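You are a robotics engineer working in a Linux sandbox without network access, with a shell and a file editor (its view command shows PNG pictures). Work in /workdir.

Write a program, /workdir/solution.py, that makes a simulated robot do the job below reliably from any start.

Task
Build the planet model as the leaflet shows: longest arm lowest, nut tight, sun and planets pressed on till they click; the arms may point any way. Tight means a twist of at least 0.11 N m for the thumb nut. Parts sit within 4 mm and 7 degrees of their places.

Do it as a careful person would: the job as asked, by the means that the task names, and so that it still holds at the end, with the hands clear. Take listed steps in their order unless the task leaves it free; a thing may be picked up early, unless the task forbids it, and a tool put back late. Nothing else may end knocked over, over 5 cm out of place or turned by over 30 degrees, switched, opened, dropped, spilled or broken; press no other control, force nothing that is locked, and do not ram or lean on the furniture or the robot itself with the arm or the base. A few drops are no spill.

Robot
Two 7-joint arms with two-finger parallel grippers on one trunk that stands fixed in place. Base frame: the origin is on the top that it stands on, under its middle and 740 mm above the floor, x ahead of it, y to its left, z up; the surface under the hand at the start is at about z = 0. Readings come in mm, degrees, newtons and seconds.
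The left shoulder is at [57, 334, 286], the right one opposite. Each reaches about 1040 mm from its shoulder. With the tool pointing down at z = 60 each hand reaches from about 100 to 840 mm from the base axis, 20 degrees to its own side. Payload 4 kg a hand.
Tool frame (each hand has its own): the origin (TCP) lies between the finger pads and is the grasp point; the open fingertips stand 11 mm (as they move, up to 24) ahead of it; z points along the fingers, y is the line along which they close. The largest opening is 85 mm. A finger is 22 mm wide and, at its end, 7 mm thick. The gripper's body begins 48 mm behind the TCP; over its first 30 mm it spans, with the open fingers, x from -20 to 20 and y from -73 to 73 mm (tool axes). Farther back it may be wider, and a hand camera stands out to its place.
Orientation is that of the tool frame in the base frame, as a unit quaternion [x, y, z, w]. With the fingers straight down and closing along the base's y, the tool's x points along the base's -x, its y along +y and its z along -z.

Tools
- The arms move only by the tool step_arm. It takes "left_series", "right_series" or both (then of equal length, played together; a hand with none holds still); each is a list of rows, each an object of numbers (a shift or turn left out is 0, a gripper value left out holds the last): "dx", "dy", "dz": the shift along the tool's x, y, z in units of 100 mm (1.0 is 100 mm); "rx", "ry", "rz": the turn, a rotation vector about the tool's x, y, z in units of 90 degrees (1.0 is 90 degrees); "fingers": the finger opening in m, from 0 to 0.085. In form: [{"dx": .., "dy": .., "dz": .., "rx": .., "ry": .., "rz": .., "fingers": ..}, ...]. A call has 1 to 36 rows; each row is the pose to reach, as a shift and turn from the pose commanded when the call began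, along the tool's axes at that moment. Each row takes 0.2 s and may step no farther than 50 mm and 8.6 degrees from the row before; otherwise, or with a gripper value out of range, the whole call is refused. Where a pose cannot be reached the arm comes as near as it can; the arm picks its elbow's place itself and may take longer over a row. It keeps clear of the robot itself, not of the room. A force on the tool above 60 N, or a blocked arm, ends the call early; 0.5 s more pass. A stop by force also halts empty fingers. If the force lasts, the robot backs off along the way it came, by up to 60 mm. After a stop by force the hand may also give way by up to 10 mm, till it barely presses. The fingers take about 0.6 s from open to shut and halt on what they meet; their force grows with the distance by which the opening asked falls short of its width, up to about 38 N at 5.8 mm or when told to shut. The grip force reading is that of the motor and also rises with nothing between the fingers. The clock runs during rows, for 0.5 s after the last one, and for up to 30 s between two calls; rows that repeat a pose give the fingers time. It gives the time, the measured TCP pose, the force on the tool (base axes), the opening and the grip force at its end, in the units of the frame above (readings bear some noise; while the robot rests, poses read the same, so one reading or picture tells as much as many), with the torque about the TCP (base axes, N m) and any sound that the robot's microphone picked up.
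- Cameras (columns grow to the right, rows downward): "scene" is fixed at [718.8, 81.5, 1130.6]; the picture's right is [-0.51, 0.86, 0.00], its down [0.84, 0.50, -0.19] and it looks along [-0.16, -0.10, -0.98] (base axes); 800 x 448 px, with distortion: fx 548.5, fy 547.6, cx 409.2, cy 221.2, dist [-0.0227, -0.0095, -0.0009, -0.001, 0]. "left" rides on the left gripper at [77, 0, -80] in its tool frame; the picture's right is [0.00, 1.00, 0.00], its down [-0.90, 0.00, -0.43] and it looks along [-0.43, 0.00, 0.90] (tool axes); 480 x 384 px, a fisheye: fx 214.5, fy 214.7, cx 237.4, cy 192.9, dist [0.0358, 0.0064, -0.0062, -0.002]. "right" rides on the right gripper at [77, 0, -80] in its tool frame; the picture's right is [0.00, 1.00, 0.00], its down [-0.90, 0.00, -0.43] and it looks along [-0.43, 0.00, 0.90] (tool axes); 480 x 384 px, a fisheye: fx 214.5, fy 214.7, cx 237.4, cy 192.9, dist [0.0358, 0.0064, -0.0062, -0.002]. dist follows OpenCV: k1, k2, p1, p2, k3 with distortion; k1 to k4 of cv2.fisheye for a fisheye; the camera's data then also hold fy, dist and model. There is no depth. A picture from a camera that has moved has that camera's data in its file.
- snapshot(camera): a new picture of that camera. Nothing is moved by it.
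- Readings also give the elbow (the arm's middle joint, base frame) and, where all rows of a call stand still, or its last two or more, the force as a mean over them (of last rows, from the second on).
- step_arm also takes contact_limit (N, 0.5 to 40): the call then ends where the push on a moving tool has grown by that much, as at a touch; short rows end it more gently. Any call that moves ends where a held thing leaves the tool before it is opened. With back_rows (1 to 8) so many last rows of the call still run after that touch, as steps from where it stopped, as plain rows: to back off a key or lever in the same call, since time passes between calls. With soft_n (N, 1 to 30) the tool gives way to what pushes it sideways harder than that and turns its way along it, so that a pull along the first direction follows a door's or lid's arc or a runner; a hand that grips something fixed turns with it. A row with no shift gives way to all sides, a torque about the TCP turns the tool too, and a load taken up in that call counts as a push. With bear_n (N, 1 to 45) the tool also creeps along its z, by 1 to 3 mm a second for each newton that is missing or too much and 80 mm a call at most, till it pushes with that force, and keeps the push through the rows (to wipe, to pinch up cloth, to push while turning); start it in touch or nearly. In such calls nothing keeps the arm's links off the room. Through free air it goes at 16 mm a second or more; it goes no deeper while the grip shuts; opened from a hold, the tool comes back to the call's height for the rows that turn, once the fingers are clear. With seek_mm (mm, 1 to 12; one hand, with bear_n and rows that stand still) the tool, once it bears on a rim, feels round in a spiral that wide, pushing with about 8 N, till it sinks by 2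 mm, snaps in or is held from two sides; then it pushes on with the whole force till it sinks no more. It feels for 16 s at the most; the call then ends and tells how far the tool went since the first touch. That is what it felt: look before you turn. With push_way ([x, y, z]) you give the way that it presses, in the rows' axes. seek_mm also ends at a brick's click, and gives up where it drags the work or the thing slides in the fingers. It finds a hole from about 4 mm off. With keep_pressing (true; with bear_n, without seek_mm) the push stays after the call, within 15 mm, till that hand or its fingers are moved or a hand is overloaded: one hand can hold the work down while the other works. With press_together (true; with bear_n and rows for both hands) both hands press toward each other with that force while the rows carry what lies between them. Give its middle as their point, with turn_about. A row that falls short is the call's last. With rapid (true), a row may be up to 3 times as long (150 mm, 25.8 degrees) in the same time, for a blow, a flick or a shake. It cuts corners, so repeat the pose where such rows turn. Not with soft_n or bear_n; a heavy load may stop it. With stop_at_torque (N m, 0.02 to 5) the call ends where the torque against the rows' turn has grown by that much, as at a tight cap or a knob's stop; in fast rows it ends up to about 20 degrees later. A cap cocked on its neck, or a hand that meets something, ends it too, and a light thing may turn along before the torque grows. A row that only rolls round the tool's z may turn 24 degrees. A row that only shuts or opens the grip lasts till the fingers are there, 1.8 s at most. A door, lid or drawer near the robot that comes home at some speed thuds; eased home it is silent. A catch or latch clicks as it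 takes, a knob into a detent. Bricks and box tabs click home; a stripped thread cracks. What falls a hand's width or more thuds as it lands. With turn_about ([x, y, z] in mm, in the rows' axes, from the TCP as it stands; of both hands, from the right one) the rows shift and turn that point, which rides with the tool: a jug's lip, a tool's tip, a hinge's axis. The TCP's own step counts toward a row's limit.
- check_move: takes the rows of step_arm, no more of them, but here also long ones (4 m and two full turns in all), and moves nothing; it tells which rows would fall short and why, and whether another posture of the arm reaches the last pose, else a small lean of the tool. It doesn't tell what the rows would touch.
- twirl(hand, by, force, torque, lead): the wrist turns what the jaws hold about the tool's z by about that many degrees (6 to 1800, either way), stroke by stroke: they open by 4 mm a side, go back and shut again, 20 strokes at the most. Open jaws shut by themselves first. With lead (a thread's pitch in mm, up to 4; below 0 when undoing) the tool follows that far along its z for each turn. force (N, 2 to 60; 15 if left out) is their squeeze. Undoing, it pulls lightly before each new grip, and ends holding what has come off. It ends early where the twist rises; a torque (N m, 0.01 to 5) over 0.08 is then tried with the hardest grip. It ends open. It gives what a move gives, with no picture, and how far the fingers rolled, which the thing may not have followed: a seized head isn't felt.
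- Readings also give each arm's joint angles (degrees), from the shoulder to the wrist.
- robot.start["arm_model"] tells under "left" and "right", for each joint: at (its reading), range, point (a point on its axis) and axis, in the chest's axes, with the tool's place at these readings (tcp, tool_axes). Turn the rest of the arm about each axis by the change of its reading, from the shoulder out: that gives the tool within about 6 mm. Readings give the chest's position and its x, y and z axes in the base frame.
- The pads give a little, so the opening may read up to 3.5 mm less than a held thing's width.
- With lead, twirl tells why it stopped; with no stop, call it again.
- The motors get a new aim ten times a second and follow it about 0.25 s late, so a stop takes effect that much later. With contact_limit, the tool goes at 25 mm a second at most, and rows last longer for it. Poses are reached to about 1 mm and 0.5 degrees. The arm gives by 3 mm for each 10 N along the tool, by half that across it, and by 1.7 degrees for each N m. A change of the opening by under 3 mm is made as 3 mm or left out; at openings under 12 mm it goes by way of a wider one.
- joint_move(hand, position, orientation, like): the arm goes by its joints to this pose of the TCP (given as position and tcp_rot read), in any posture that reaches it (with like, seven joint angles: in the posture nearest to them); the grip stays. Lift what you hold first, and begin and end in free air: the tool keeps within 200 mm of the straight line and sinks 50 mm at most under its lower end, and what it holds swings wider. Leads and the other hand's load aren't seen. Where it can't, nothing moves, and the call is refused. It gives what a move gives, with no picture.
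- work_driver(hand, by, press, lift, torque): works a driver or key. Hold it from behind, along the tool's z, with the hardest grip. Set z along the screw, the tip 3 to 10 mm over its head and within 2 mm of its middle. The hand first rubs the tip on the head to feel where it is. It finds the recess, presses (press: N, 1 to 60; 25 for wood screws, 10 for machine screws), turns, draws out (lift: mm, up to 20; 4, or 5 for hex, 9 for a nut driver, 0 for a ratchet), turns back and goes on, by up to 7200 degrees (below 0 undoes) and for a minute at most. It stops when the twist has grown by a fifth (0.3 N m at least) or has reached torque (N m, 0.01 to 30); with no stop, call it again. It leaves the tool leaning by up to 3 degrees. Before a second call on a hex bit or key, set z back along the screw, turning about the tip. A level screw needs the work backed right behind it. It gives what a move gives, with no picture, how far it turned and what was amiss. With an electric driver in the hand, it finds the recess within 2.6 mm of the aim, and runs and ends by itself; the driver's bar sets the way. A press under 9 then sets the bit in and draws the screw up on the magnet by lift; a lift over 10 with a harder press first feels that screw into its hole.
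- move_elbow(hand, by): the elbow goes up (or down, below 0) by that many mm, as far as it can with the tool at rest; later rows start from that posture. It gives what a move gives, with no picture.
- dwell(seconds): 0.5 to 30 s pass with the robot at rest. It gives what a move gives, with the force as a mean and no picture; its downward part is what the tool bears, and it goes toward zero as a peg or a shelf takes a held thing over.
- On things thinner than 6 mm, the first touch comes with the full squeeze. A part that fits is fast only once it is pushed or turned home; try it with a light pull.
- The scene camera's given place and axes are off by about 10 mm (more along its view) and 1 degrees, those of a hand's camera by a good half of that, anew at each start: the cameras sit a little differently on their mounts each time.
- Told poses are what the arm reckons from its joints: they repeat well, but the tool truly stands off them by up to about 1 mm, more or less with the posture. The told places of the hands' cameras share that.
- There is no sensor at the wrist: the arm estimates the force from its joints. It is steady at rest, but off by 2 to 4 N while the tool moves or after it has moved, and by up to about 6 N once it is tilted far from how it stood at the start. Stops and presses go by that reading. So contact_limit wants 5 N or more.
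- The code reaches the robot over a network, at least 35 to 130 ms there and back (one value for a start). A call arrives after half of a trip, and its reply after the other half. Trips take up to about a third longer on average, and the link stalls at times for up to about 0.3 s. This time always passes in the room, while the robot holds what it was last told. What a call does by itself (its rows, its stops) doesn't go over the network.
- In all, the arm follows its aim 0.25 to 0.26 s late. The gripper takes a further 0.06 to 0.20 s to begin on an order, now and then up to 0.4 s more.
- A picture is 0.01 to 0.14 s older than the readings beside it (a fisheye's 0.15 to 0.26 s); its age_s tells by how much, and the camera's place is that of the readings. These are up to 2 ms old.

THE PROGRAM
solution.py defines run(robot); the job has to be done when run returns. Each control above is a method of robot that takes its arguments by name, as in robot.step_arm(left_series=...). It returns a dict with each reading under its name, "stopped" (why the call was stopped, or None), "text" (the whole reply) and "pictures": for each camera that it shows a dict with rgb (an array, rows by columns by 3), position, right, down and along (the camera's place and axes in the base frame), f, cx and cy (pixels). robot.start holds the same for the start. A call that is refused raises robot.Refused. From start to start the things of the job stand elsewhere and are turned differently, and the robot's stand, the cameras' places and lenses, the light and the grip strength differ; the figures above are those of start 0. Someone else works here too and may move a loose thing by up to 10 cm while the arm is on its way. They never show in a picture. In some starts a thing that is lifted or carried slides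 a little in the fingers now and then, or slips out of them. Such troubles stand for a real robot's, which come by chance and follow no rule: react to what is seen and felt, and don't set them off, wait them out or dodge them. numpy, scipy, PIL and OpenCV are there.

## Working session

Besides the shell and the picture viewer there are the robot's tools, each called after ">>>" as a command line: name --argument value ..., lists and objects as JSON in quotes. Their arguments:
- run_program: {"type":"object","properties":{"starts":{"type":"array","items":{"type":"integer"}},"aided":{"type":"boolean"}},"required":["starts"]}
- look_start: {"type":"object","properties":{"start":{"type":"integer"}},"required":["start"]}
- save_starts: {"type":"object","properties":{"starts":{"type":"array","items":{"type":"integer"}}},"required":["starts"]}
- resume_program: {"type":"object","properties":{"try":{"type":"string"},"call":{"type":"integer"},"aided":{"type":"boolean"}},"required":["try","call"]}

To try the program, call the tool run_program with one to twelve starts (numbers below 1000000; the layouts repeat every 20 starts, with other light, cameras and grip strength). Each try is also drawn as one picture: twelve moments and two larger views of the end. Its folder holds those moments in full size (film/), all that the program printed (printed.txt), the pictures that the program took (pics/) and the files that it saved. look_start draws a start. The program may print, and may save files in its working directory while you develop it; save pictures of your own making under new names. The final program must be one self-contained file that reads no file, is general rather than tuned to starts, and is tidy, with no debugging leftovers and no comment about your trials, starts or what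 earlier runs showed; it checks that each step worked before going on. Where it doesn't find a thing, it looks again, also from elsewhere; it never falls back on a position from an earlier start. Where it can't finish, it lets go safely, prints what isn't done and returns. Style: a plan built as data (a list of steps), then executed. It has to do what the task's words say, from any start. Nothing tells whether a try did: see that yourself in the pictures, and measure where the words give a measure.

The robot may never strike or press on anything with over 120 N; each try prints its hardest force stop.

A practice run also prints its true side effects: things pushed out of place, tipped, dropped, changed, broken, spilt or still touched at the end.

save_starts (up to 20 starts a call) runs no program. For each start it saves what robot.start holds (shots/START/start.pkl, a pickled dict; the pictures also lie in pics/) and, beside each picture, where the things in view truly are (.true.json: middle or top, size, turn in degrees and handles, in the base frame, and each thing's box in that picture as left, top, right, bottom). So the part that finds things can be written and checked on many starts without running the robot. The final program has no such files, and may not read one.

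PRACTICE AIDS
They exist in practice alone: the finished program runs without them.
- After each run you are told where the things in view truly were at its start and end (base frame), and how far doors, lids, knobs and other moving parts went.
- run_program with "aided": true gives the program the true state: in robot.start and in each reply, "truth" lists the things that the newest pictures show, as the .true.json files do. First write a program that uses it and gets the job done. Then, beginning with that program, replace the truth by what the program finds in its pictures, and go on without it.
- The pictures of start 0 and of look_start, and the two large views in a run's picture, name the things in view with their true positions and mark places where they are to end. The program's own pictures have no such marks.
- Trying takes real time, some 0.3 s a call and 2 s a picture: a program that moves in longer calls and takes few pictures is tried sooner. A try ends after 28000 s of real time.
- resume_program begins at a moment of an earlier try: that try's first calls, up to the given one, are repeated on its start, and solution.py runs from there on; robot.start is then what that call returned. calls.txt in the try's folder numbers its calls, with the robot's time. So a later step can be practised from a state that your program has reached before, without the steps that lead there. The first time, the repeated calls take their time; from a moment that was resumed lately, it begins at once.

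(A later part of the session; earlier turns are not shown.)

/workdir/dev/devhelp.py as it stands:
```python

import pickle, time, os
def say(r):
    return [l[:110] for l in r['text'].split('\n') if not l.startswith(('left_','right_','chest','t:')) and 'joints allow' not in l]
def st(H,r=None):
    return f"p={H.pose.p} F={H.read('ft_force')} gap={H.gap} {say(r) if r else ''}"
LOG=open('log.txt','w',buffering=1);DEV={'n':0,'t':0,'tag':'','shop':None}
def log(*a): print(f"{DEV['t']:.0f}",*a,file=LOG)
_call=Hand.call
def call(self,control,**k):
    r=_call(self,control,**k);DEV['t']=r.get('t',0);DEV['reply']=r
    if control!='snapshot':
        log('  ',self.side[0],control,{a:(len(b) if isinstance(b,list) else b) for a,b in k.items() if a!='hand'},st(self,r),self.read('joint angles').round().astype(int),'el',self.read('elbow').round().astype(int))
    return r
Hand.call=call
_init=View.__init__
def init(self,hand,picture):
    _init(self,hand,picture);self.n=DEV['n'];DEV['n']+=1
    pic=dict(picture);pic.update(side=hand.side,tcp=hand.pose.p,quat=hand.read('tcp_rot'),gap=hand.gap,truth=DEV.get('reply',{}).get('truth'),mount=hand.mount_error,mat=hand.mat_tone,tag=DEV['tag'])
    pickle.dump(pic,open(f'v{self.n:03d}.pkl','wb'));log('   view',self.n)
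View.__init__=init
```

View /tmp/a.png

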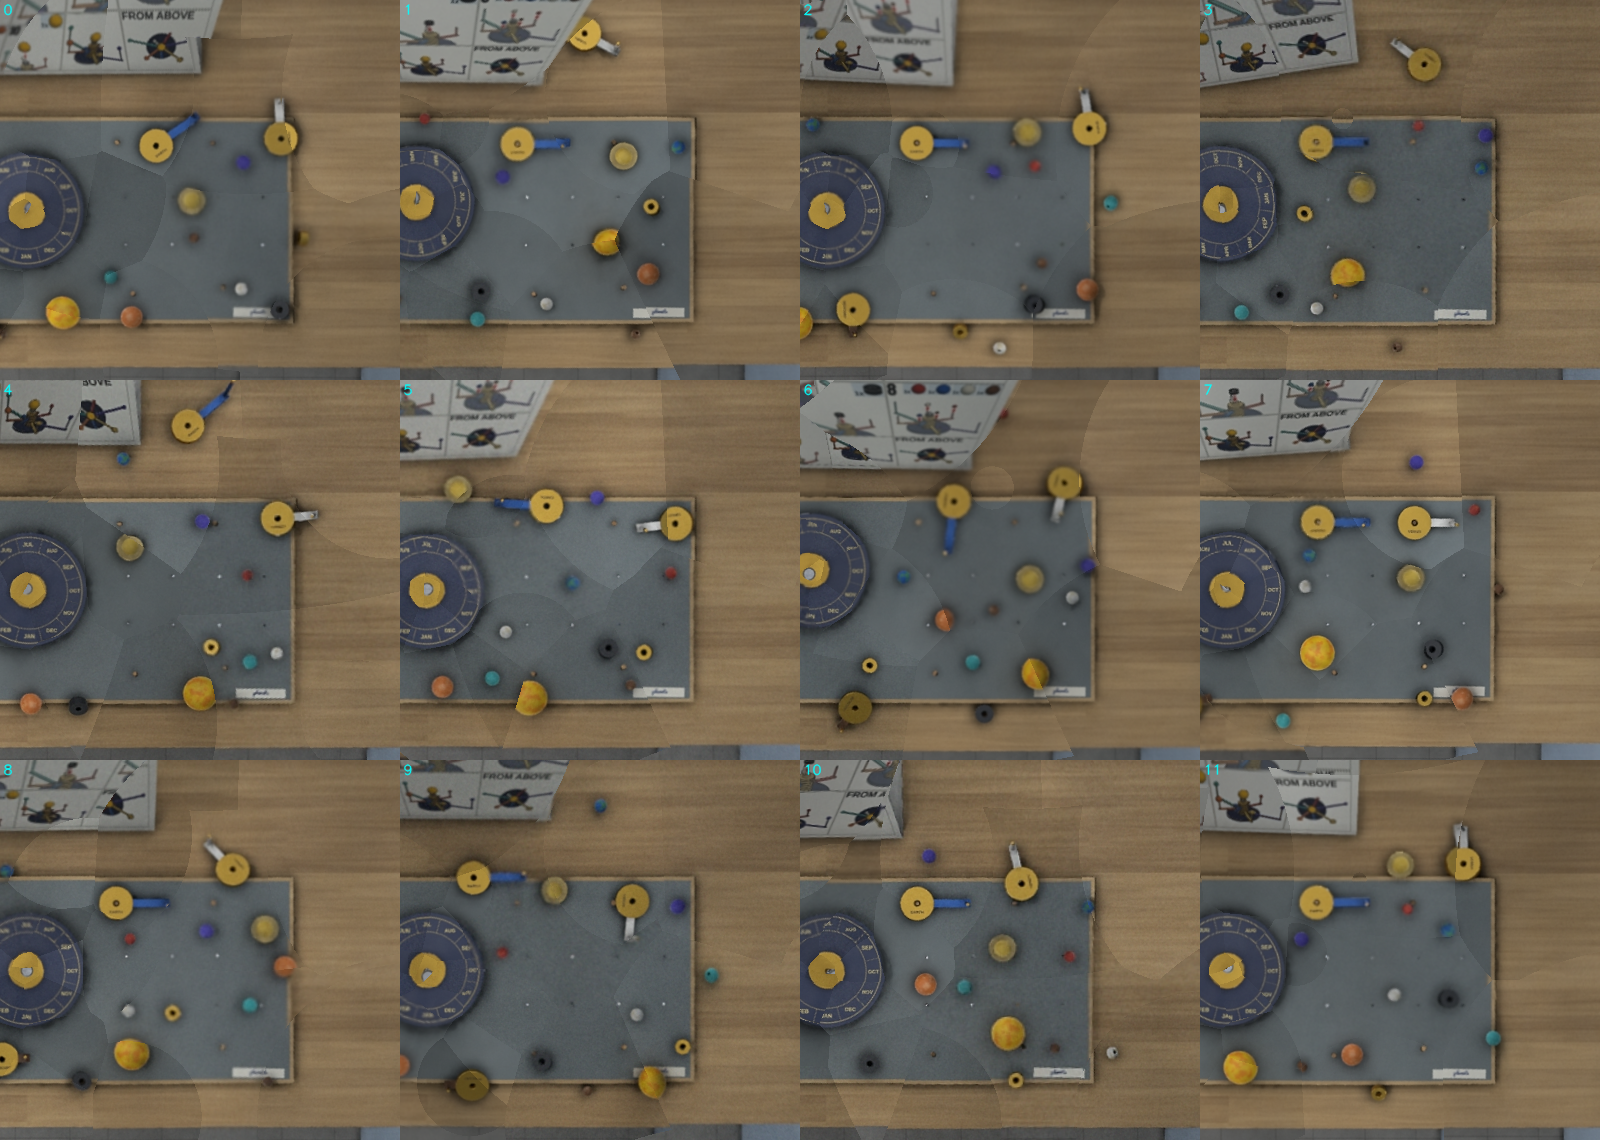

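View /tmp/b.png

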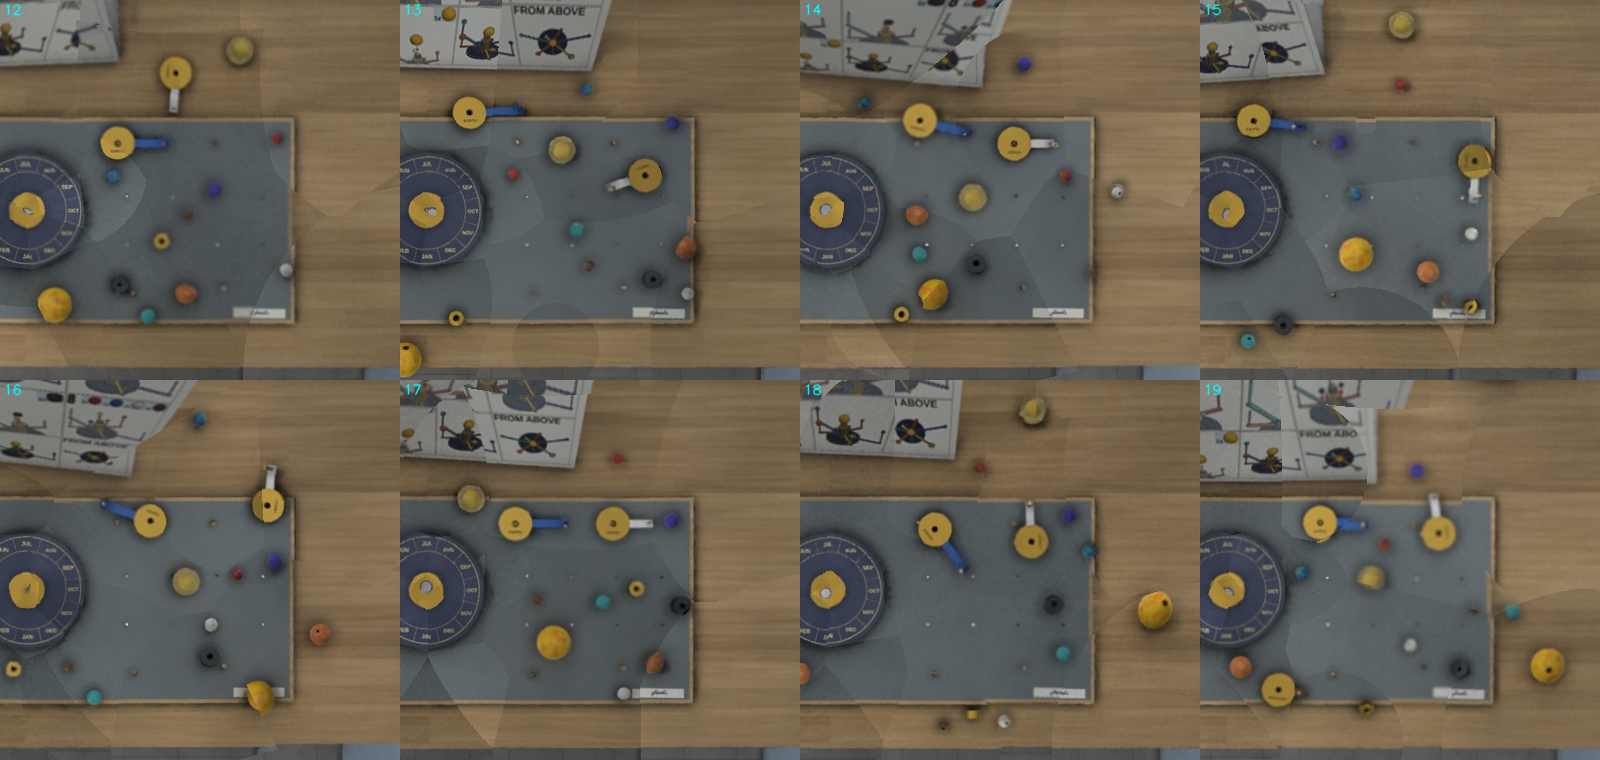

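```bash
cd /workdir/dev; ls; cat build.sh; cat p1_geom.py p2_kin.py
```

```text
ba.py
build.sh
cals.pkl
crop.py
devhelp.py
dial.py
e1.py
e2.py
e3.py
e4.py
e5.py
e6.py
gridv.py
lib0.py
mont.py
off.py
p1_geom.py
p2_kin.py
p3_parts.py
p4_view.py
p5_room.py
p7_shop.py
show.py
t.py
t1.py
t2.py
t3.py
t4.py
t5.py
t_kin.py
vis.py
#!/bin/bash
cd /workdir; cat $(ls dev/p[0-9]*_*.py | sort -V) dev/devhelp.py dev/$1 > solution.py; python3 -m py_compile solution.py
import copy
import itertools
import math

import cv2
import numpy as np
from scipy import ndimage
from scipy.optimize import least_squares
from scipy.spatial.transform import Rotation

UP = np.array([0.0, 0.0, 1.0])
POINTING_DOWN = np.diag([1.0, -1.0, -1.0])


class Trouble(Exception):
    """A step did not work out; the message says what was seen or felt."""


# ---------------------------------------------------------------- geometry (mm, degrees)

def norm(v):
    return float(np.linalg.norm(v))


def unit(v):
    v = np.asarray(v, float)
    return v / (np.linalg.norm(v, axis=-1, keepdims=True) + 1e-12)


def turn(rotvec):
    """Rotation matrix of a rotation vector."""
    x, y, z = rotvec
    size = math.sqrt(x * x + y * y + z * z)
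    if size < 1e-9:
        return np.eye(3)
    k = np.array([[0, -z, y], [z, 0, -x], [-y, x, 0]]) / size
    return np.eye(3) + math.sin(math.radians(size)) * k + (1 - math.cos(math.radians(size))) * k @ k


def rotvec_of(R):
    return Rotation.from_matrix(R).as_rotvec(degrees=True)


def angle_between(a, b):
    return math.degrees(math.atan2(norm(np.cross(a, b)), float(np.dot(a, b))))


def turn_onto(a, b):
    """The smallest rotation that takes direction a to direction b."""
    axis = np.cross(a, b)
    if norm(axis) < 1e-9:
        axis = across(a)[0]
    return turn(unit(axis) * angle_between(a, b))


def across(axis):
    """Two unit vectors at right angles to an axis and to each other."""
    axis = unit(axis)
    u = unit(np.cross([0.0, 1.0, 0.0] if abs(axis[1]) < 0.9 else [1.0, 0.0, 0.0], axis))
    return u, np.cross(axis, u)


def wrap(angle):
    return (angle + 180.0) % 360.0 - 180.0


def heading(angle):
    return np.array([math.cos(math.radians(angle)), math.sin(math.radians(angle)), 0.0])


def bearing(v):
    return math.degrees(math.atan2(v[1], v[0]))


def at_height(p, z):
    return np.array([p[0], p[1], z], float)


def tool_axes(yaw, pitch=0.0, roll=0.0):
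    """A tool pointing down with its camera towards yaw; pitch swings the fingers to the camera's side."""
    return turn(UP * yaw) @ POINTING_DOWN @ turn([roll, 0, 0]) @ turn([0, pitch, 0])


class Pose:
    def __init__(self, p, R=None):
        self.p = np.array(p, float)
        self.R = np.eye(3) if R is None else np.array(R, float)

    def __matmul__(self, other):
        return Pose(self.p + self.R @ other.p, self.R @ other.R)

    def inverse(self):
        return Pose(-self.R.T @ self.p, self.R.T)

    def to_world(self, points):
        return np.asarray(points, float) @ self.R.T + self.p

    def to_local(self, points):
        return (np.asarray(points, float) - self.p) @ self.R

    def shifted(self, by):
        return Pose(self.p + by, self.R)


# ---------------------------------------------------------------- the robot's arms

class Linkage:
    """One arm's joints, for telling beforehand what it reaches with its elbow up."""

    def __init__(self, start, side):
        model = start["arm_model"][side]
        chest = Pose(start["chest position"], np.array(start["chest axes"]).T)
        self.zero = np.array(model["at"], float)
        self.limits = np.array(model["range"], float)
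        self.points = chest.to_world(model["point"])
        self.axes = unit(np.array(model["axis"]) @ chest.R.T)
        u, _, vt = np.linalg.svd(chest.R @ np.array(model["tool_axes"]).T)
        self.tool = Pose(chest.to_world(model["tcp"]), u @ vt)
        self.column = at_height(self.points[0], 0.0)
        self.sense = np.sign(self.axes[0][2])

    def forward(self, q):
        """The tool's pose, and each joint's point and axis."""
        R, t = np.eye(3), np.zeros(3)
        points, axes = np.empty((7, 3)), np.empty((7, 3))
        for i in range(7):
            points[i], axes[i] = R @ self.points[i] + t, R @ self.axes[i]
            R = R @ turn(self.axes[i] * (q[i] - self.zero[i]))
            t = points[i] - R @ self.points[i]
        return Pose(t, R) @ self.tool, points, axes

    def follow(self, pose, q):
        """Joint angles near q that give the pose with the third joint straight, or None."""
        q = np.array(q, float)
        q[2] = 0.0
        free = [0, 1, 3, 4, 5, 6]
        for _ in range(25):
            now, points, axes = self.forward(q)
            miss = np.r_[pose.p - now.p, np.radians(rotvec_of(pose.R @ now.R.T)) * 300]
            if norm(miss) < 1.0:
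                return q
            J = np.hstack([np.cross(axes, now.p - points), axes * 300])[free].T
            step = np.degrees(np.linalg.solve(J.T @ J + 40 * np.eye(6), J.T @ miss))
            q[free] += step * min(1.0, 35 / (np.abs(step).max() + 1e-9))
            q[3] = max(q[3], 3.0)
        return None

    def slack(self, q):
        """How many degrees are left to the nearest joint limit; a nearly straight elbow counts as one."""
        return min((q - self.limits[:, 0]).min(), (self.limits[:, 1] - q).min(), (q[3] - 12.0) / 2)

    def solve(self, pose):
        """The elbow-up posture for a pose, or None where the arm does not reach it."""
        wrist = pose.p - 309.0 * pose.R[:, 2] - self.column
        span = norm(wrist - UP * self.points[1][2])
        if not 240.0 < span < 812.0:
            return None
        azimuth = bearing(wrist)
        bend = 2 * math.degrees(math.acos(min(span / 820.0, 1.0)))
        roll = wrap(swing_and_twist(pose.R)[1] - azimuth)
        q = self.follow(pose, [self.sense * azimuth, 90 - bend / 2, 0, bend, 0, 90 - bend / 2, self.sense * roll])
        if q is None:
            return None
        if abs(wrap(q[4])) > 115:
            q[4:] = q[4] + 180, -q[5], q[6] + 180
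        q = wrap(q)
        return q if self.slack(q) > 3.0 else None


def swing_and_twist(R):
    """An orientation as a lean from pointing down (a rotation vector) and a yaw before that lean."""
    lean = turn_onto(-UP, R[:, 2])
    return rotvec_of(lean), bearing((lean.T @ R)[:, 0])


class Hand:
    """Moves one hand along straight lines and keeps its newest readings."""

    def __init__(self, robot, side, readings):
        self.robot, self.side, self.readings = robot, side, readings
        self.links = Linkage(robot.start, side)
        self.tool_from_camera, self.mount_error, self.mat_tone = None, np.zeros(6), np.array([4.55, -0.07, 0.02])

    def read(self, name):
        return np.array(self.readings[f"{self.side}_{name}"], float)

    @property
    def pose(self):
        return Pose(self.read("position"), Rotation.from_quat(self.read("tcp_rot")).as_matrix())

    @property
    def gap(self):
        return float(self.read("finger_gap"))

    def call(self, control, **arguments):
        try:
            reply = getattr(self.robot, control)(**arguments)
        except self.robot.Refused as refusal:
            raise Trouble(f"{control} was refused: {refusal}") from refusal
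        self.readings.update({name: value for name, value in reply.items() if name in self.readings})
        return reply

    def rows_to(self, poses, gap=None):
        here, rows = self.pose, []
        for pose in poses:
            numbers = np.r_[here.to_local(pose.p) / 100, rotvec_of(here.R.T @ pose.R) / 90]
            rows.append(dict(zip(("dx", "dy", "dz", "rx", "ry", "rz"), map(float, numbers))))
            if gap is not None:
                rows[-1]["fingers"] = float(np.clip(gap, 0, 85)) / 1000
        return rows

    def play(self, poses, gap=None, **options):
        return self.call("step_arm", **{f"{self.side}_series": self.rows_to(poses, gap)}, **options)

    def between(self, a, b, stride):
        """Poses from a to b, turning the way that keeps the last joint within its range."""
        (lean_a, yaw_a), (lean_b, yaw_b) = swing_and_twist(a.R), swing_and_twist(b.R)
        out_a, out_b = (bearing(x.p - 309.0 * x.R[:, 2] - self.links.column) for x in (a, b))
        spin = wrap(yaw_b - out_b) - wrap(yaw_a - out_a) + wrap(out_b - out_a)
        if abs(wrap(spin)) < 12:
            spin = wrap(spin)
        count = max(1, math.ceil(norm(b.p - a.p) / stride), math.ceil(math.hypot(spin, 1.3 * norm(lean_b - lean_a)) / 8))
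        return [Pose(a.p + (b.p - a.p) * t, turn(lean_a + (lean_b - lean_a) * t) @ tool_axes(yaw_a + spin * t))
                for t in np.arange(1, count + 1) / count]

    def path(self, goals, stride=45.0):
        poses = []
        for goal in goals:
            poses += self.between(poses[-1] if poses else self.pose, goal, stride)
        return poses

    def move(self, *goals, gap=None, stride=45.0, rest=0):
        """Go through the goals in free air."""
        poses = self.path(goals, stride)
        poses += poses[-1:] * rest
        while poses:
            count = len(poses) if len(poses) <= 36 else math.ceil(len(poses) / math.ceil(len(poses) / 36))
            reply = self.play(poses[:count], gap)
            if reply["stopped"] or norm(self.pose.p - poses[count - 1].p) > 6:
                raise Trouble(f"the {self.side} hand did not get there: {reply['stopped'] or 'out of reach'}")
            poses = poses[count:]
        return reply

    def settle(self, goal, within=0.25, gap=None):
        """Go to a pose and take out what the arm misses it by."""
        for _ in range(4):
            self.move(goal, gap=gap)
            if norm(self.pose.p - goal.p) < within and norm(rotvec_of(self.pose.R.T @ goal.R)) < 0.4:
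                break

    def swing_to(self, goal):
        """Go by the joints into the elbow-up posture of a pose."""
        q = self.links.solve(goal)
        if q is None:
            raise Trouble(f"the {self.side} hand does not reach {goal.p.round()}")
        self.call("joint_move", hand=self.side, position=goal.p.tolist(),
                  orientation=Rotation.from_matrix(goal.R).as_quat().tolist(), like=q.tolist())

    def look(self):
        self.call("dwell", seconds=0.5)
        return View(self, self.call("snapshot", camera=self.side)["pictures"][self.side])

    def fingers(self, gap):
        return self.play([self.pose], gap)

    def feel(self, goal, limit, stride=4.0):
        """Go slowly towards a pose until something pushes back; tells whether it did."""
        stride = max(stride, norm(goal.p - self.pose.p) / 34)
        return self.play(self.between(self.pose, goal, stride), contact_limit=limit)
```

```bash
cd /workdir/dev; cat p3_parts.py p4_view.py
```

```text
# ---------------------------------------------------------------- the gripper's shape, in tool axes

def tip_reach(gap):
    """How far the fingertips stand ahead of the TCP at this opening."""
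    return math.sqrt(57.4 ** 2 - (gap / 2 - 5.5) ** 2) - 33.4


def gripper_boxes(gap):
    """Rows of (x0, y0, z0, x1, y1, z1); the first four are the pads."""
    tip, inner = tip_reach(gap), gap / 2
    finger = [(-11, inner, tip - 5, 11, inner + 7, tip), (-11, inner, tip - 37, 11, inner + 13, tip - 5),
              (-19, inner, -35, 19, inner + 33, tip - 37), (-20, 14, -90, 20, 65 + 0.14 * gap, -35)]
    both = [box for x0, y0, z0, x1, y1, z1 in finger for box in ((x0, y0, z0, x1, y1, z1), (x0, -y1, z0, x1, -y0, z1))]
    body = [(-20, -20, -90, 20, 20, -48), (-38, -42, -180, 38, 42, -88), (-55, -25, -121, -29, 25, -84),
            (37, -22, -122, 100, 22, -84), (37, -55, -178, 85, 55, -130), (-46, -46, -355, 46, 46, -180)]
    return np.array(both + body, float)


def box_points(boxes):
    """The corners and the middles of the edges and faces of each box."""
    share = np.array(list(itertools.product((0, 0.5, 1), repeat=3)))
    return boxes[:, None, :3] + share * (boxes[:, None, 3:] - boxes[:, None, :3])


def box_distance(points, low, high):
    outside = np.maximum(low - points, points - high)
    return np.linalg.norm(np.maximum(outside, 0), axis=-1) + np.minimum(outside.max(-1), 0)


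# ---------------------------------------------------------------- outlines: (points, directions along the edge)

def circle(middle, axis, radius, count=48):
    u, v = across(axis)
    angles = np.linspace(0, 2 * np.pi, count, endpoint=False)[:, None]
    return middle + radius * (np.cos(angles) * u + np.sin(angles) * v), np.cos(angles) * v - np.sin(angles) * u


def line(a, b, count):
    a, b = np.asarray(a, float), np.asarray(b, float)
    return a + ((np.arange(count) + 0.5) / count)[:, None] * (b - a), np.tile(unit(b - a), (count, 1))


def joined(*outlines):
    return tuple(np.concatenate(column) for column in zip(*outlines))


def sphere_outline(middle, radius, eye, count=40):
    distance = norm(eye - middle)
    shrink = radius / distance
    return circle(middle + (eye - middle) * shrink ** 2, eye - middle, radius * math.sqrt(1 - shrink ** 2), count)


def rod_outline(a, b, radius, eye, count):
    side = radius * unit(np.cross(np.subtract(b, a), eye - np.asarray(a, float)))
    return joined(line(a + side, b + side, count), line(a - side, b - side, count))

# ---------------------------------------------------------------- pictures

def tone_of(rgb):
    """Log brightness, redness and blueness; shade changes only the first."""
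    logs = np.log(rgb + 6.0)
    return np.stack([logs.mean(-1), logs[..., 0] - logs[..., 1], logs[..., 2] - logs[..., 1]], -1)


def sample(image, pixels):
    flat = np.clip(pixels, -9, 9999).reshape(-1, pixels.shape[-2], 2).astype(np.float32)
    values = cv2.remap(image, flat, None, cv2.INTER_LINEAR, borderValue=(np.nan,) * 3)
    return values.reshape(pixels.shape[:-1] + image.shape[2:])


class View:
    """A picture of a hand's camera, with the gripper and the lens's dark corners blanked out."""

    thin_lines = False

    def __init__(self, hand, picture):
        u, _, vt = np.linalg.svd(np.column_stack([picture["right"], picture["down"], picture["along"]]))
        self.hand, self.gap, self.told = hand, hand.gap, Pose(picture["position"], u @ vt)
        hand.tool_from_camera = hand.tool_from_camera or self.told.inverse() @ hand.pose
        self.tool = self.told @ hand.tool_from_camera
        self.focal, self.middle = np.array([picture["f"], picture["fy"]]), np.array([picture["cx"], picture["cy"]])
        self.bend = np.r_[picture["dist"][::-1], 1.0]
        self.whole = np.asarray(picture["rgb"], np.float32)
        hidden = np.ones(self.whole.shape[:2], np.uint8)
        cv2.circle(hidden, tuple(self.middle.round().astype(int).tolist()), int(1.08 * self.focal[0]), 0, -1)
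        for box in box_points(gripper_boxes(hand.gap)[:9]):
            cv2.fillConvexPoly(hidden, cv2.convexHull(self.project(self.tool.to_world(box)).round().astype(np.int32)), 1)
        self.rgb = np.where(hidden[..., None] > 0, np.float32("nan"), self.whole)

    def camera(self, mount_error=None):
        error = self.hand.mount_error if mount_error is None else mount_error
        return self.told @ Pose(error[:3], turn(error[3:]))

    @property
    def eye(self):
        return self.camera().p

    def project(self, points, mount_error=None):
        q = self.camera(mount_error).to_local(points)
        off = np.hypot(q[..., 0], q[..., 1]) + 1e-9
        angle = np.minimum(np.arctan2(off, q[..., 2]), 1.5)
        return q[..., :2] * (angle * np.polyval(self.bend, angle ** 2) / off)[..., None] * self.focal + self.middle

    def rays(self, pixels):
        m = (np.asarray(pixels, float) - self.middle) / self.focal
        bent = angle = np.hypot(m[..., 0], m[..., 1]) + 1e-9
        for _ in range(6):
            angle = bent / np.polyval(self.bend, angle ** 2)
        return np.concatenate([m * (np.sin(angle) / bent)[..., None], np.cos(angle)[..., None]], -1) @ self.camera().R.T

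    def tones(self, points):
        """The tone seen at each point against that of the board's mat; NaN where it is hidden."""
        return tone_of(sample(self.rgb, self.project(points))) - self.hand.mat_tone

    def variant(self, **changes):
        twin = copy.copy(self)
        vars(twin).update(changes)
        return twin

    def trace(self, points, directions, reach):
        """For each point of an outline the clearest edge (or thin light line) within reach pixels across it."""
        pixels = self.project(points)
        along = unit(self.project(points + 0.1 * directions) - pixels)
        normals = np.stack([-along[:, 1], along[:, 0]], -1)
        steps = np.arange(-reach - 2, reach + 2.01, 0.25)
        strips = pixels[:, None] + steps[:, None] * normals[:, None]
        colours = sum(sample(self.rgb, strips + shift * along[:, None]) for shift in (-0.8, 0, 0.8)) / 3
        slope = ndimage.gaussian_filter1d(colours, 2.4, axis=1, order=2 if self.thin_lines else 1, truncate=3)
        strength = -16 * slope[..., :2].sum(-1) if self.thin_lines else 4 * np.linalg.norm(slope, axis=-1)
        strength = np.nan_to_num(strength)[:, 7:-7]
        before, peak, after = strength[:, :-2], strength[:, 1:-1], strength[:, 2:]
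        merit = peak * ((peak > before) & (peak >= after) & (before * after > 0)) / (1 + (steps[8:-8] / reach) ** 2)
        rows, best = np.arange(len(points)), merit.argmax(1)
        a, b, c = before[rows, best], peak[rows, best], after[rows, best]
        offset = steps[8:-8][best] + 0.25 * np.clip((a - c) / (2 * (a - 2 * b + c) - 1e-6), -1, 1)
        weight = np.clip((merit[rows, best] - 2.5) / 10, 0, 1)
        return pixels + offset[:, None] * normals, normals, np.where(np.isnan(colours[:, len(steps) // 2, 0]), np.nan, weight)


def fit_outline(views, outline, guess, spread, reaches=(5, 3, 2)):
    """Adjust the numbers that outline(numbers, view) depends on till it lies on the edges in all views.

    Returns them and the share of the visible outline that met an edge."""
    numbers = guess = np.array(guess, float)

    def misses(trial):
        return np.concatenate([((view.project(outline(trial, view)[0]) - pixels) * normals).sum(1)
                               for view, (pixels, normals, _) in zip(views, traces)])

    for reach in reaches:
        traces = [view.trace(*outline(numbers, view), reach) for view in views]
        weight = np.concatenate([trace[2] for trace in traces])
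        visible, weight = ~np.isnan(weight), np.nan_to_num(weight)
        for softness in (0.5 * reach, 0.3 * reach, 0.2 * reach):
            miss = misses(numbers)
            J = np.column_stack([(misses(numbers + 0.02 * step) - miss) / 0.02 for step in np.eye(len(guess))])
            trust = weight / (1 + (miss / softness) ** 2)
            prior = 1 / np.square(spread) * np.ones(len(guess))
            numbers = numbers - np.linalg.solve(J.T @ (J * trust[:, None]) + np.diag(prior),
                                                J.T @ (trust * miss) + prior * (numbers - guess))
    met = (np.abs(misses(numbers)) < 0.9) & (weight > 0.1)
    return numbers, met.sum() / max(visible.sum(), 0.4 * len(visible))


def plan_grid(frame, low, high, step, z):
    """Points of a level grid in a frame; the first index runs along its x."""
    x, y = np.meshgrid(np.arange(low[0], high[0], step), np.arange(low[1], high[1], step), indexing="ij")
    return frame.to_world(np.stack([x, y, np.full_like(x, z, float)], -1))


def plan_picture(views, grid):
    """The tones on a level grid, each from the view that looks down on it most steeply."""
    tones, steepest = np.full(grid.shape, np.nan, np.float32), np.zeros(grid.shape[:2])
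    for view in views:
        seen, steep = view.tones(grid), unit(view.eye - grid)[..., 2]
        better = (steep > steepest) & ~np.isnan(seen[..., 0])
        tones[better], steepest[better] = seen[better], steep[better]
    return tones


def likeness(tones, tone, spread):
    """1 where the tones are this one, falling to 0; 0 where nothing was seen."""
    return np.nan_to_num(np.exp(-0.5 * np.square((tones - tone) / spread).sum(-1) ** 2 / 4)).astype(np.float32)


def ring_mean(image, inner, outer):
    """The mean over a ring (radii in pixels) about each pixel."""
    span = np.arange(-math.ceil(outer), math.ceil(outer) + 1)
    radius = np.hypot(span[:, None], span)
    kernel = (np.clip(outer + 0.5 - radius, 0, 1) - (np.clip(inner + 0.5 - radius, 0, 1) if inner else 0)).astype(np.float32)
    return cv2.filter2D(image, -1, kernel / kernel.sum(), borderType=cv2.BORDER_CONSTANT)
```

```bash
cd /workdir/dev; cat p5_room.py
```

```text
# ---------------------------------------------------------------- the room: table, board, leaflet

WOOD, WOOD_SPREAD = (0.1, 0.25, -0.31), (0.35, 0.06, 0.08)
BOARD_TOP, BOARD_RIM = 8.0, 7.0
LEAFLET_WIDTH, LEAFLET_LENGTH, LEAFLET_LEAN = 430.0, 305.0, 30.0
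DIAL_RADIUS, DIAL_TOP, DIAL_RINGS = 85.0, 25.8, (57.4, 78.2)
FIRST_SEAT, POST_TOP, PIN_TOP = 28.0, 140.0, 116.0


def find_dial(views):
    """The middle of the dial, which is darker and bluer than the mat and has a brass boss; or None."""
    best, middle = 0.45, None
    for view in views:
        grid = plan_grid(Pose(at_height(view.eye, 0)), (-650, -650), (650, 650), 4, DIAL_TOP)
        tones = view.tones(grid)
        seen = (~np.isnan(tones)).astype(np.float32)
        boss, face, mat = (ring_mean(np.nan_to_num(tones), *ring) / np.maximum(ring_mean(seen, *ring), 0.3)
                           for ring in ((0, 6), (8, 20), (24, 29)))
        score = np.clip([(face - mat)[..., 2] / 0.25, (mat - face)[..., 0] / 0.25, (mat - boss)[..., 2] / 0.75], 0, 1.2)
        score = score.prod(0) ** (1 / 2) * unit(view.eye - grid)[..., 2] ** 0.5 * ring_mean(seen, 0, 20)[..., 0]
        if score.max() > best:
            best, middle = score.max(), grid.reshape(-1, 3)[score.argmax()]
    return middle if middle is None else at_height(middle, 0)


def balance_colours(hand, views, dial):
    """Take the mat round the dial as the measure for a camera's brightness and colour cast."""
    ring = joined(*(circle(dial + UP * BOARD_TOP, UP, radius, 90) for radius in (105, 115, 125)))[0]
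    tones = np.concatenate([view.tones(ring) for view in views])
    if np.isfinite(tones[:, 0]).sum() > 60:
        hand.mat_tone = hand.mat_tone + np.nanmedian(tones, 0)


def dial_rings(middle):
    return joined(*(circle(middle + UP * DIAL_TOP, UP, radius, 72) for radius in DIAL_RINGS))


def fit_dial(views, middle, rise=0.01):
    """The dial's middle from its two gold rings, and how well they fit."""
    views = [view.variant(thin_lines=True) for view in views]
    return fit_outline(views, lambda p, view: dial_rings(p), middle, (20, 20, rise), (5, 4, 3, 2))


def find_pad(views, side):
    """Where the root of the light strip on a pad's side is, and the pixel at which it is seen."""
    view = views[0]
    root = Pose(view.tool.to_world([11, side * (view.gap / 2 + 3.9), tip_reach(view.gap) - 38.0]), view.tool.R)
    grid = plan_grid(root @ Pose((0, 0, 0), [[0, 0, 1], [1, 0, 0], [0, 1, 0]]), (-14, -12), (14, 32), 0.1, 0)
    light = np.nan_to_num(sample(np.min([view.whole for view in views], 0), view.project(grid))).mean(-1)
    across_strip, along_strip = np.gradient(cv2.GaussianBlur(light, (0, 0), 3))
    long_edges = cv2.blur(across_strip, (180, 1), anchor=(0, 0))
    score = np.roll(long_edges, 26, 0).clip(0) * np.roll(-long_edges, -26, 0).clip(0) * cv2.blur(along_strip, (1, 36)).clip(0)
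    score[:40] = score[-40:] = score[:, 240:] = 0
    return root.p, view.project(grid.reshape(-1, 3)[score.argmax()])


def fit_mount(hand, views):
    """Find how a camera sits on its mount, so that its views of the dial and the pads agree; returns the middle."""
    sightings = []
    for view in views:
        rough = find_dial([view])
        if rough is not None:
            middle, quality = fit_dial([view], rough, rise=20)
            if quality > 0.5:
                sightings.append((view, view.camera().to_local(middle + UP * DIAL_TOP)))
    if len(sightings) < 3:
        raise Trouble(f"the {hand.side} camera does not see the dial well enough")

    def disagreement(numbers, pads):
        dial = [view.camera(numbers[:6]).to_world(local) - [*numbers[6:], DIAL_TOP] for view, local in sightings]
        pixels = [views[0].project(root, numbers[:6]) - pixel for root, pixel in pads]
        return np.r_[np.ravel(np.divide(dial, (0.35, 0.35, 0.8))), np.ravel(pixels) / 0.25, numbers[:6] / (5, 5, 9, 0.6, 0.6, 0.6)]

    numbers = np.zeros(8)
    for sides in ((), (1, -1), (1, -1)):
        numbers = least_squares(disagreement, numbers, loss="soft_l1", f_scale=2, args=([find_pad(views, side) for side in sides],)).x
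        hand.mount_error = numbers[:6]
    return at_height(numbers[6:], 0)


class Room:
    """The fixed things. The bench frame lies under the board's middle, x away from the robot, y along the board."""

    def __init__(self, views, dial, columns):
        self.columns = np.array(columns)
        self.find_board(views, dial)
        grid = plan_grid(self.bench, (-600, -900), (400, 900), 2.5, 0.0)
        self.find_table(self.bench.to_local(grid), likeness(plan_picture(views, grid), WOOD, WOOD_SPREAD))
        self.find_leaflet(views)

    def find_board(self, views, dial):
        grid = plan_grid(Pose(dial), (-650, -650), (650, 650), 2.5, BOARD_TOP)
        mat = (cv2.blur(likeness(plan_picture(views, grid), (0, 0, 0), (0.3, 0.06, 0.06)), (3, 3)) > 0.5).astype(np.uint8)
        _, labels = cv2.connectedComponents(cv2.morphologyEx(mat, cv2.MORPH_OPEN, np.ones((5, 5), np.uint8)))
        near = np.linalg.norm(grid - dial, axis=-1) < DIAL_RADIUS + 45
        touching = np.bincount(labels[near & (labels > 0)])
        if not touching.any():
            raise Trouble("the board is not to be seen")
        points = grid[np.isin(labels, np.flatnonzero(touching > 0.1 * touching.max()))][:, :2]
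        middle, size, angle = cv2.minAreaRect(points.astype(np.float32))
        front = heading(angle + (90 if size[0] > size[1] else 0))
        self.bench = Pose(at_height(middle, 0), turn(UP * bearing(front * np.sign(front[:2] @ middle))))
        self.board = np.array([min(size) / 2 + BOARD_RIM + 1, max(size) / 2 + BOARD_RIM + 1, BOARD_TOP])

    def find_table(self, grid, wood):
        """How far the wooden top was seen to go; walls may stand beyond its ends."""
        wooden = cv2.morphologyEx((wood > 0.5).astype(np.uint8), cv2.MORPH_OPEN, np.ones((9, 9), np.uint8))
        _, labels = cv2.connectedComponents(wooden)
        beside = (np.abs(grid[..., :2]) < self.board[:2] + 30).all(-1) & (labels > 0)
        points = grid[np.isin(labels, labels[beside])][:, :2]
        self.table = np.array([np.minimum(points.min(0, initial=0), -self.board[:2]),
                               np.maximum(points.max(0, initial=0), self.board[:2])])
        columns = self.bench.to_local(self.columns)[:, 1]
        self.walls = min(self.table[0, 1], columns.min() - 200), max(self.table[1, 1], columns.max() + 100)

    def find_leaflet(self, views):
        """The leaflet's lower edge: a straight stretch of paper of its width, with wood before and beside it."""
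        best, width = -np.inf, int(LEAFLET_WIDTH / 2.5)
        for angle in np.arange(-12, 12.1, 1.5):
            frame = self.bench @ Pose((-self.board[0], 0, 0), turn(UP * angle))
            grid = plan_grid(frame, (-220, -520), (30, 520), 2.5, 0.0)
            tones = plan_picture(views, grid)
            paper = likeness(tones, (0.1, 0.06, -0.05), (0.6, 0.08, 0.09)) - likeness(tones, WOOD, WOOD_SPREAD)
            inside, longer = cv2.blur(paper, (width, 5)), cv2.blur(paper, (width + 40, 5))
            beside = (longer * (width + 40) - inside * width) / 40
            score = (inside - 0.4 * beside)[:-5] - inside[5:]
            if score.max() > best:
                row, column = np.unravel_index(score.argmax(), score.shape)
                best, self.leaflet = score.max(), Pose(grid[row + 3, column], frame.R @ turn([0, -LEAFLET_LEAN, 0]))

    def floor_height(self, point, margin=0.0):
        return BOARD_TOP if (np.abs(self.bench.to_local(point)[:2]) < self.board[:2] + margin).all() else 0.0

    def floor_distance(self, points):
        return np.minimum(points[..., 2], box_distance(self.bench.to_local(points), -self.board, self.board))

    def wall_distance(self, points):
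        """The distance to the leaflet, the walls and the robot's own columns."""
        along = self.bench.to_local(points)[..., 1]
        sheet = box_distance(self.leaflet.to_local(points), np.array([-250, -LEAFLET_WIDTH / 2, -40]),
                             np.array([0, LEAFLET_WIDTH / 2, LEAFLET_LENGTH]))
        column = np.linalg.norm(points[..., None, :2] - self.columns[:, :2], axis=-1).min(-1) - 62
        return np.minimum.reduce([sheet, along - self.walls[0], self.walls[1] - along,
                                  np.maximum(column, points[..., 2] - 350)])
```

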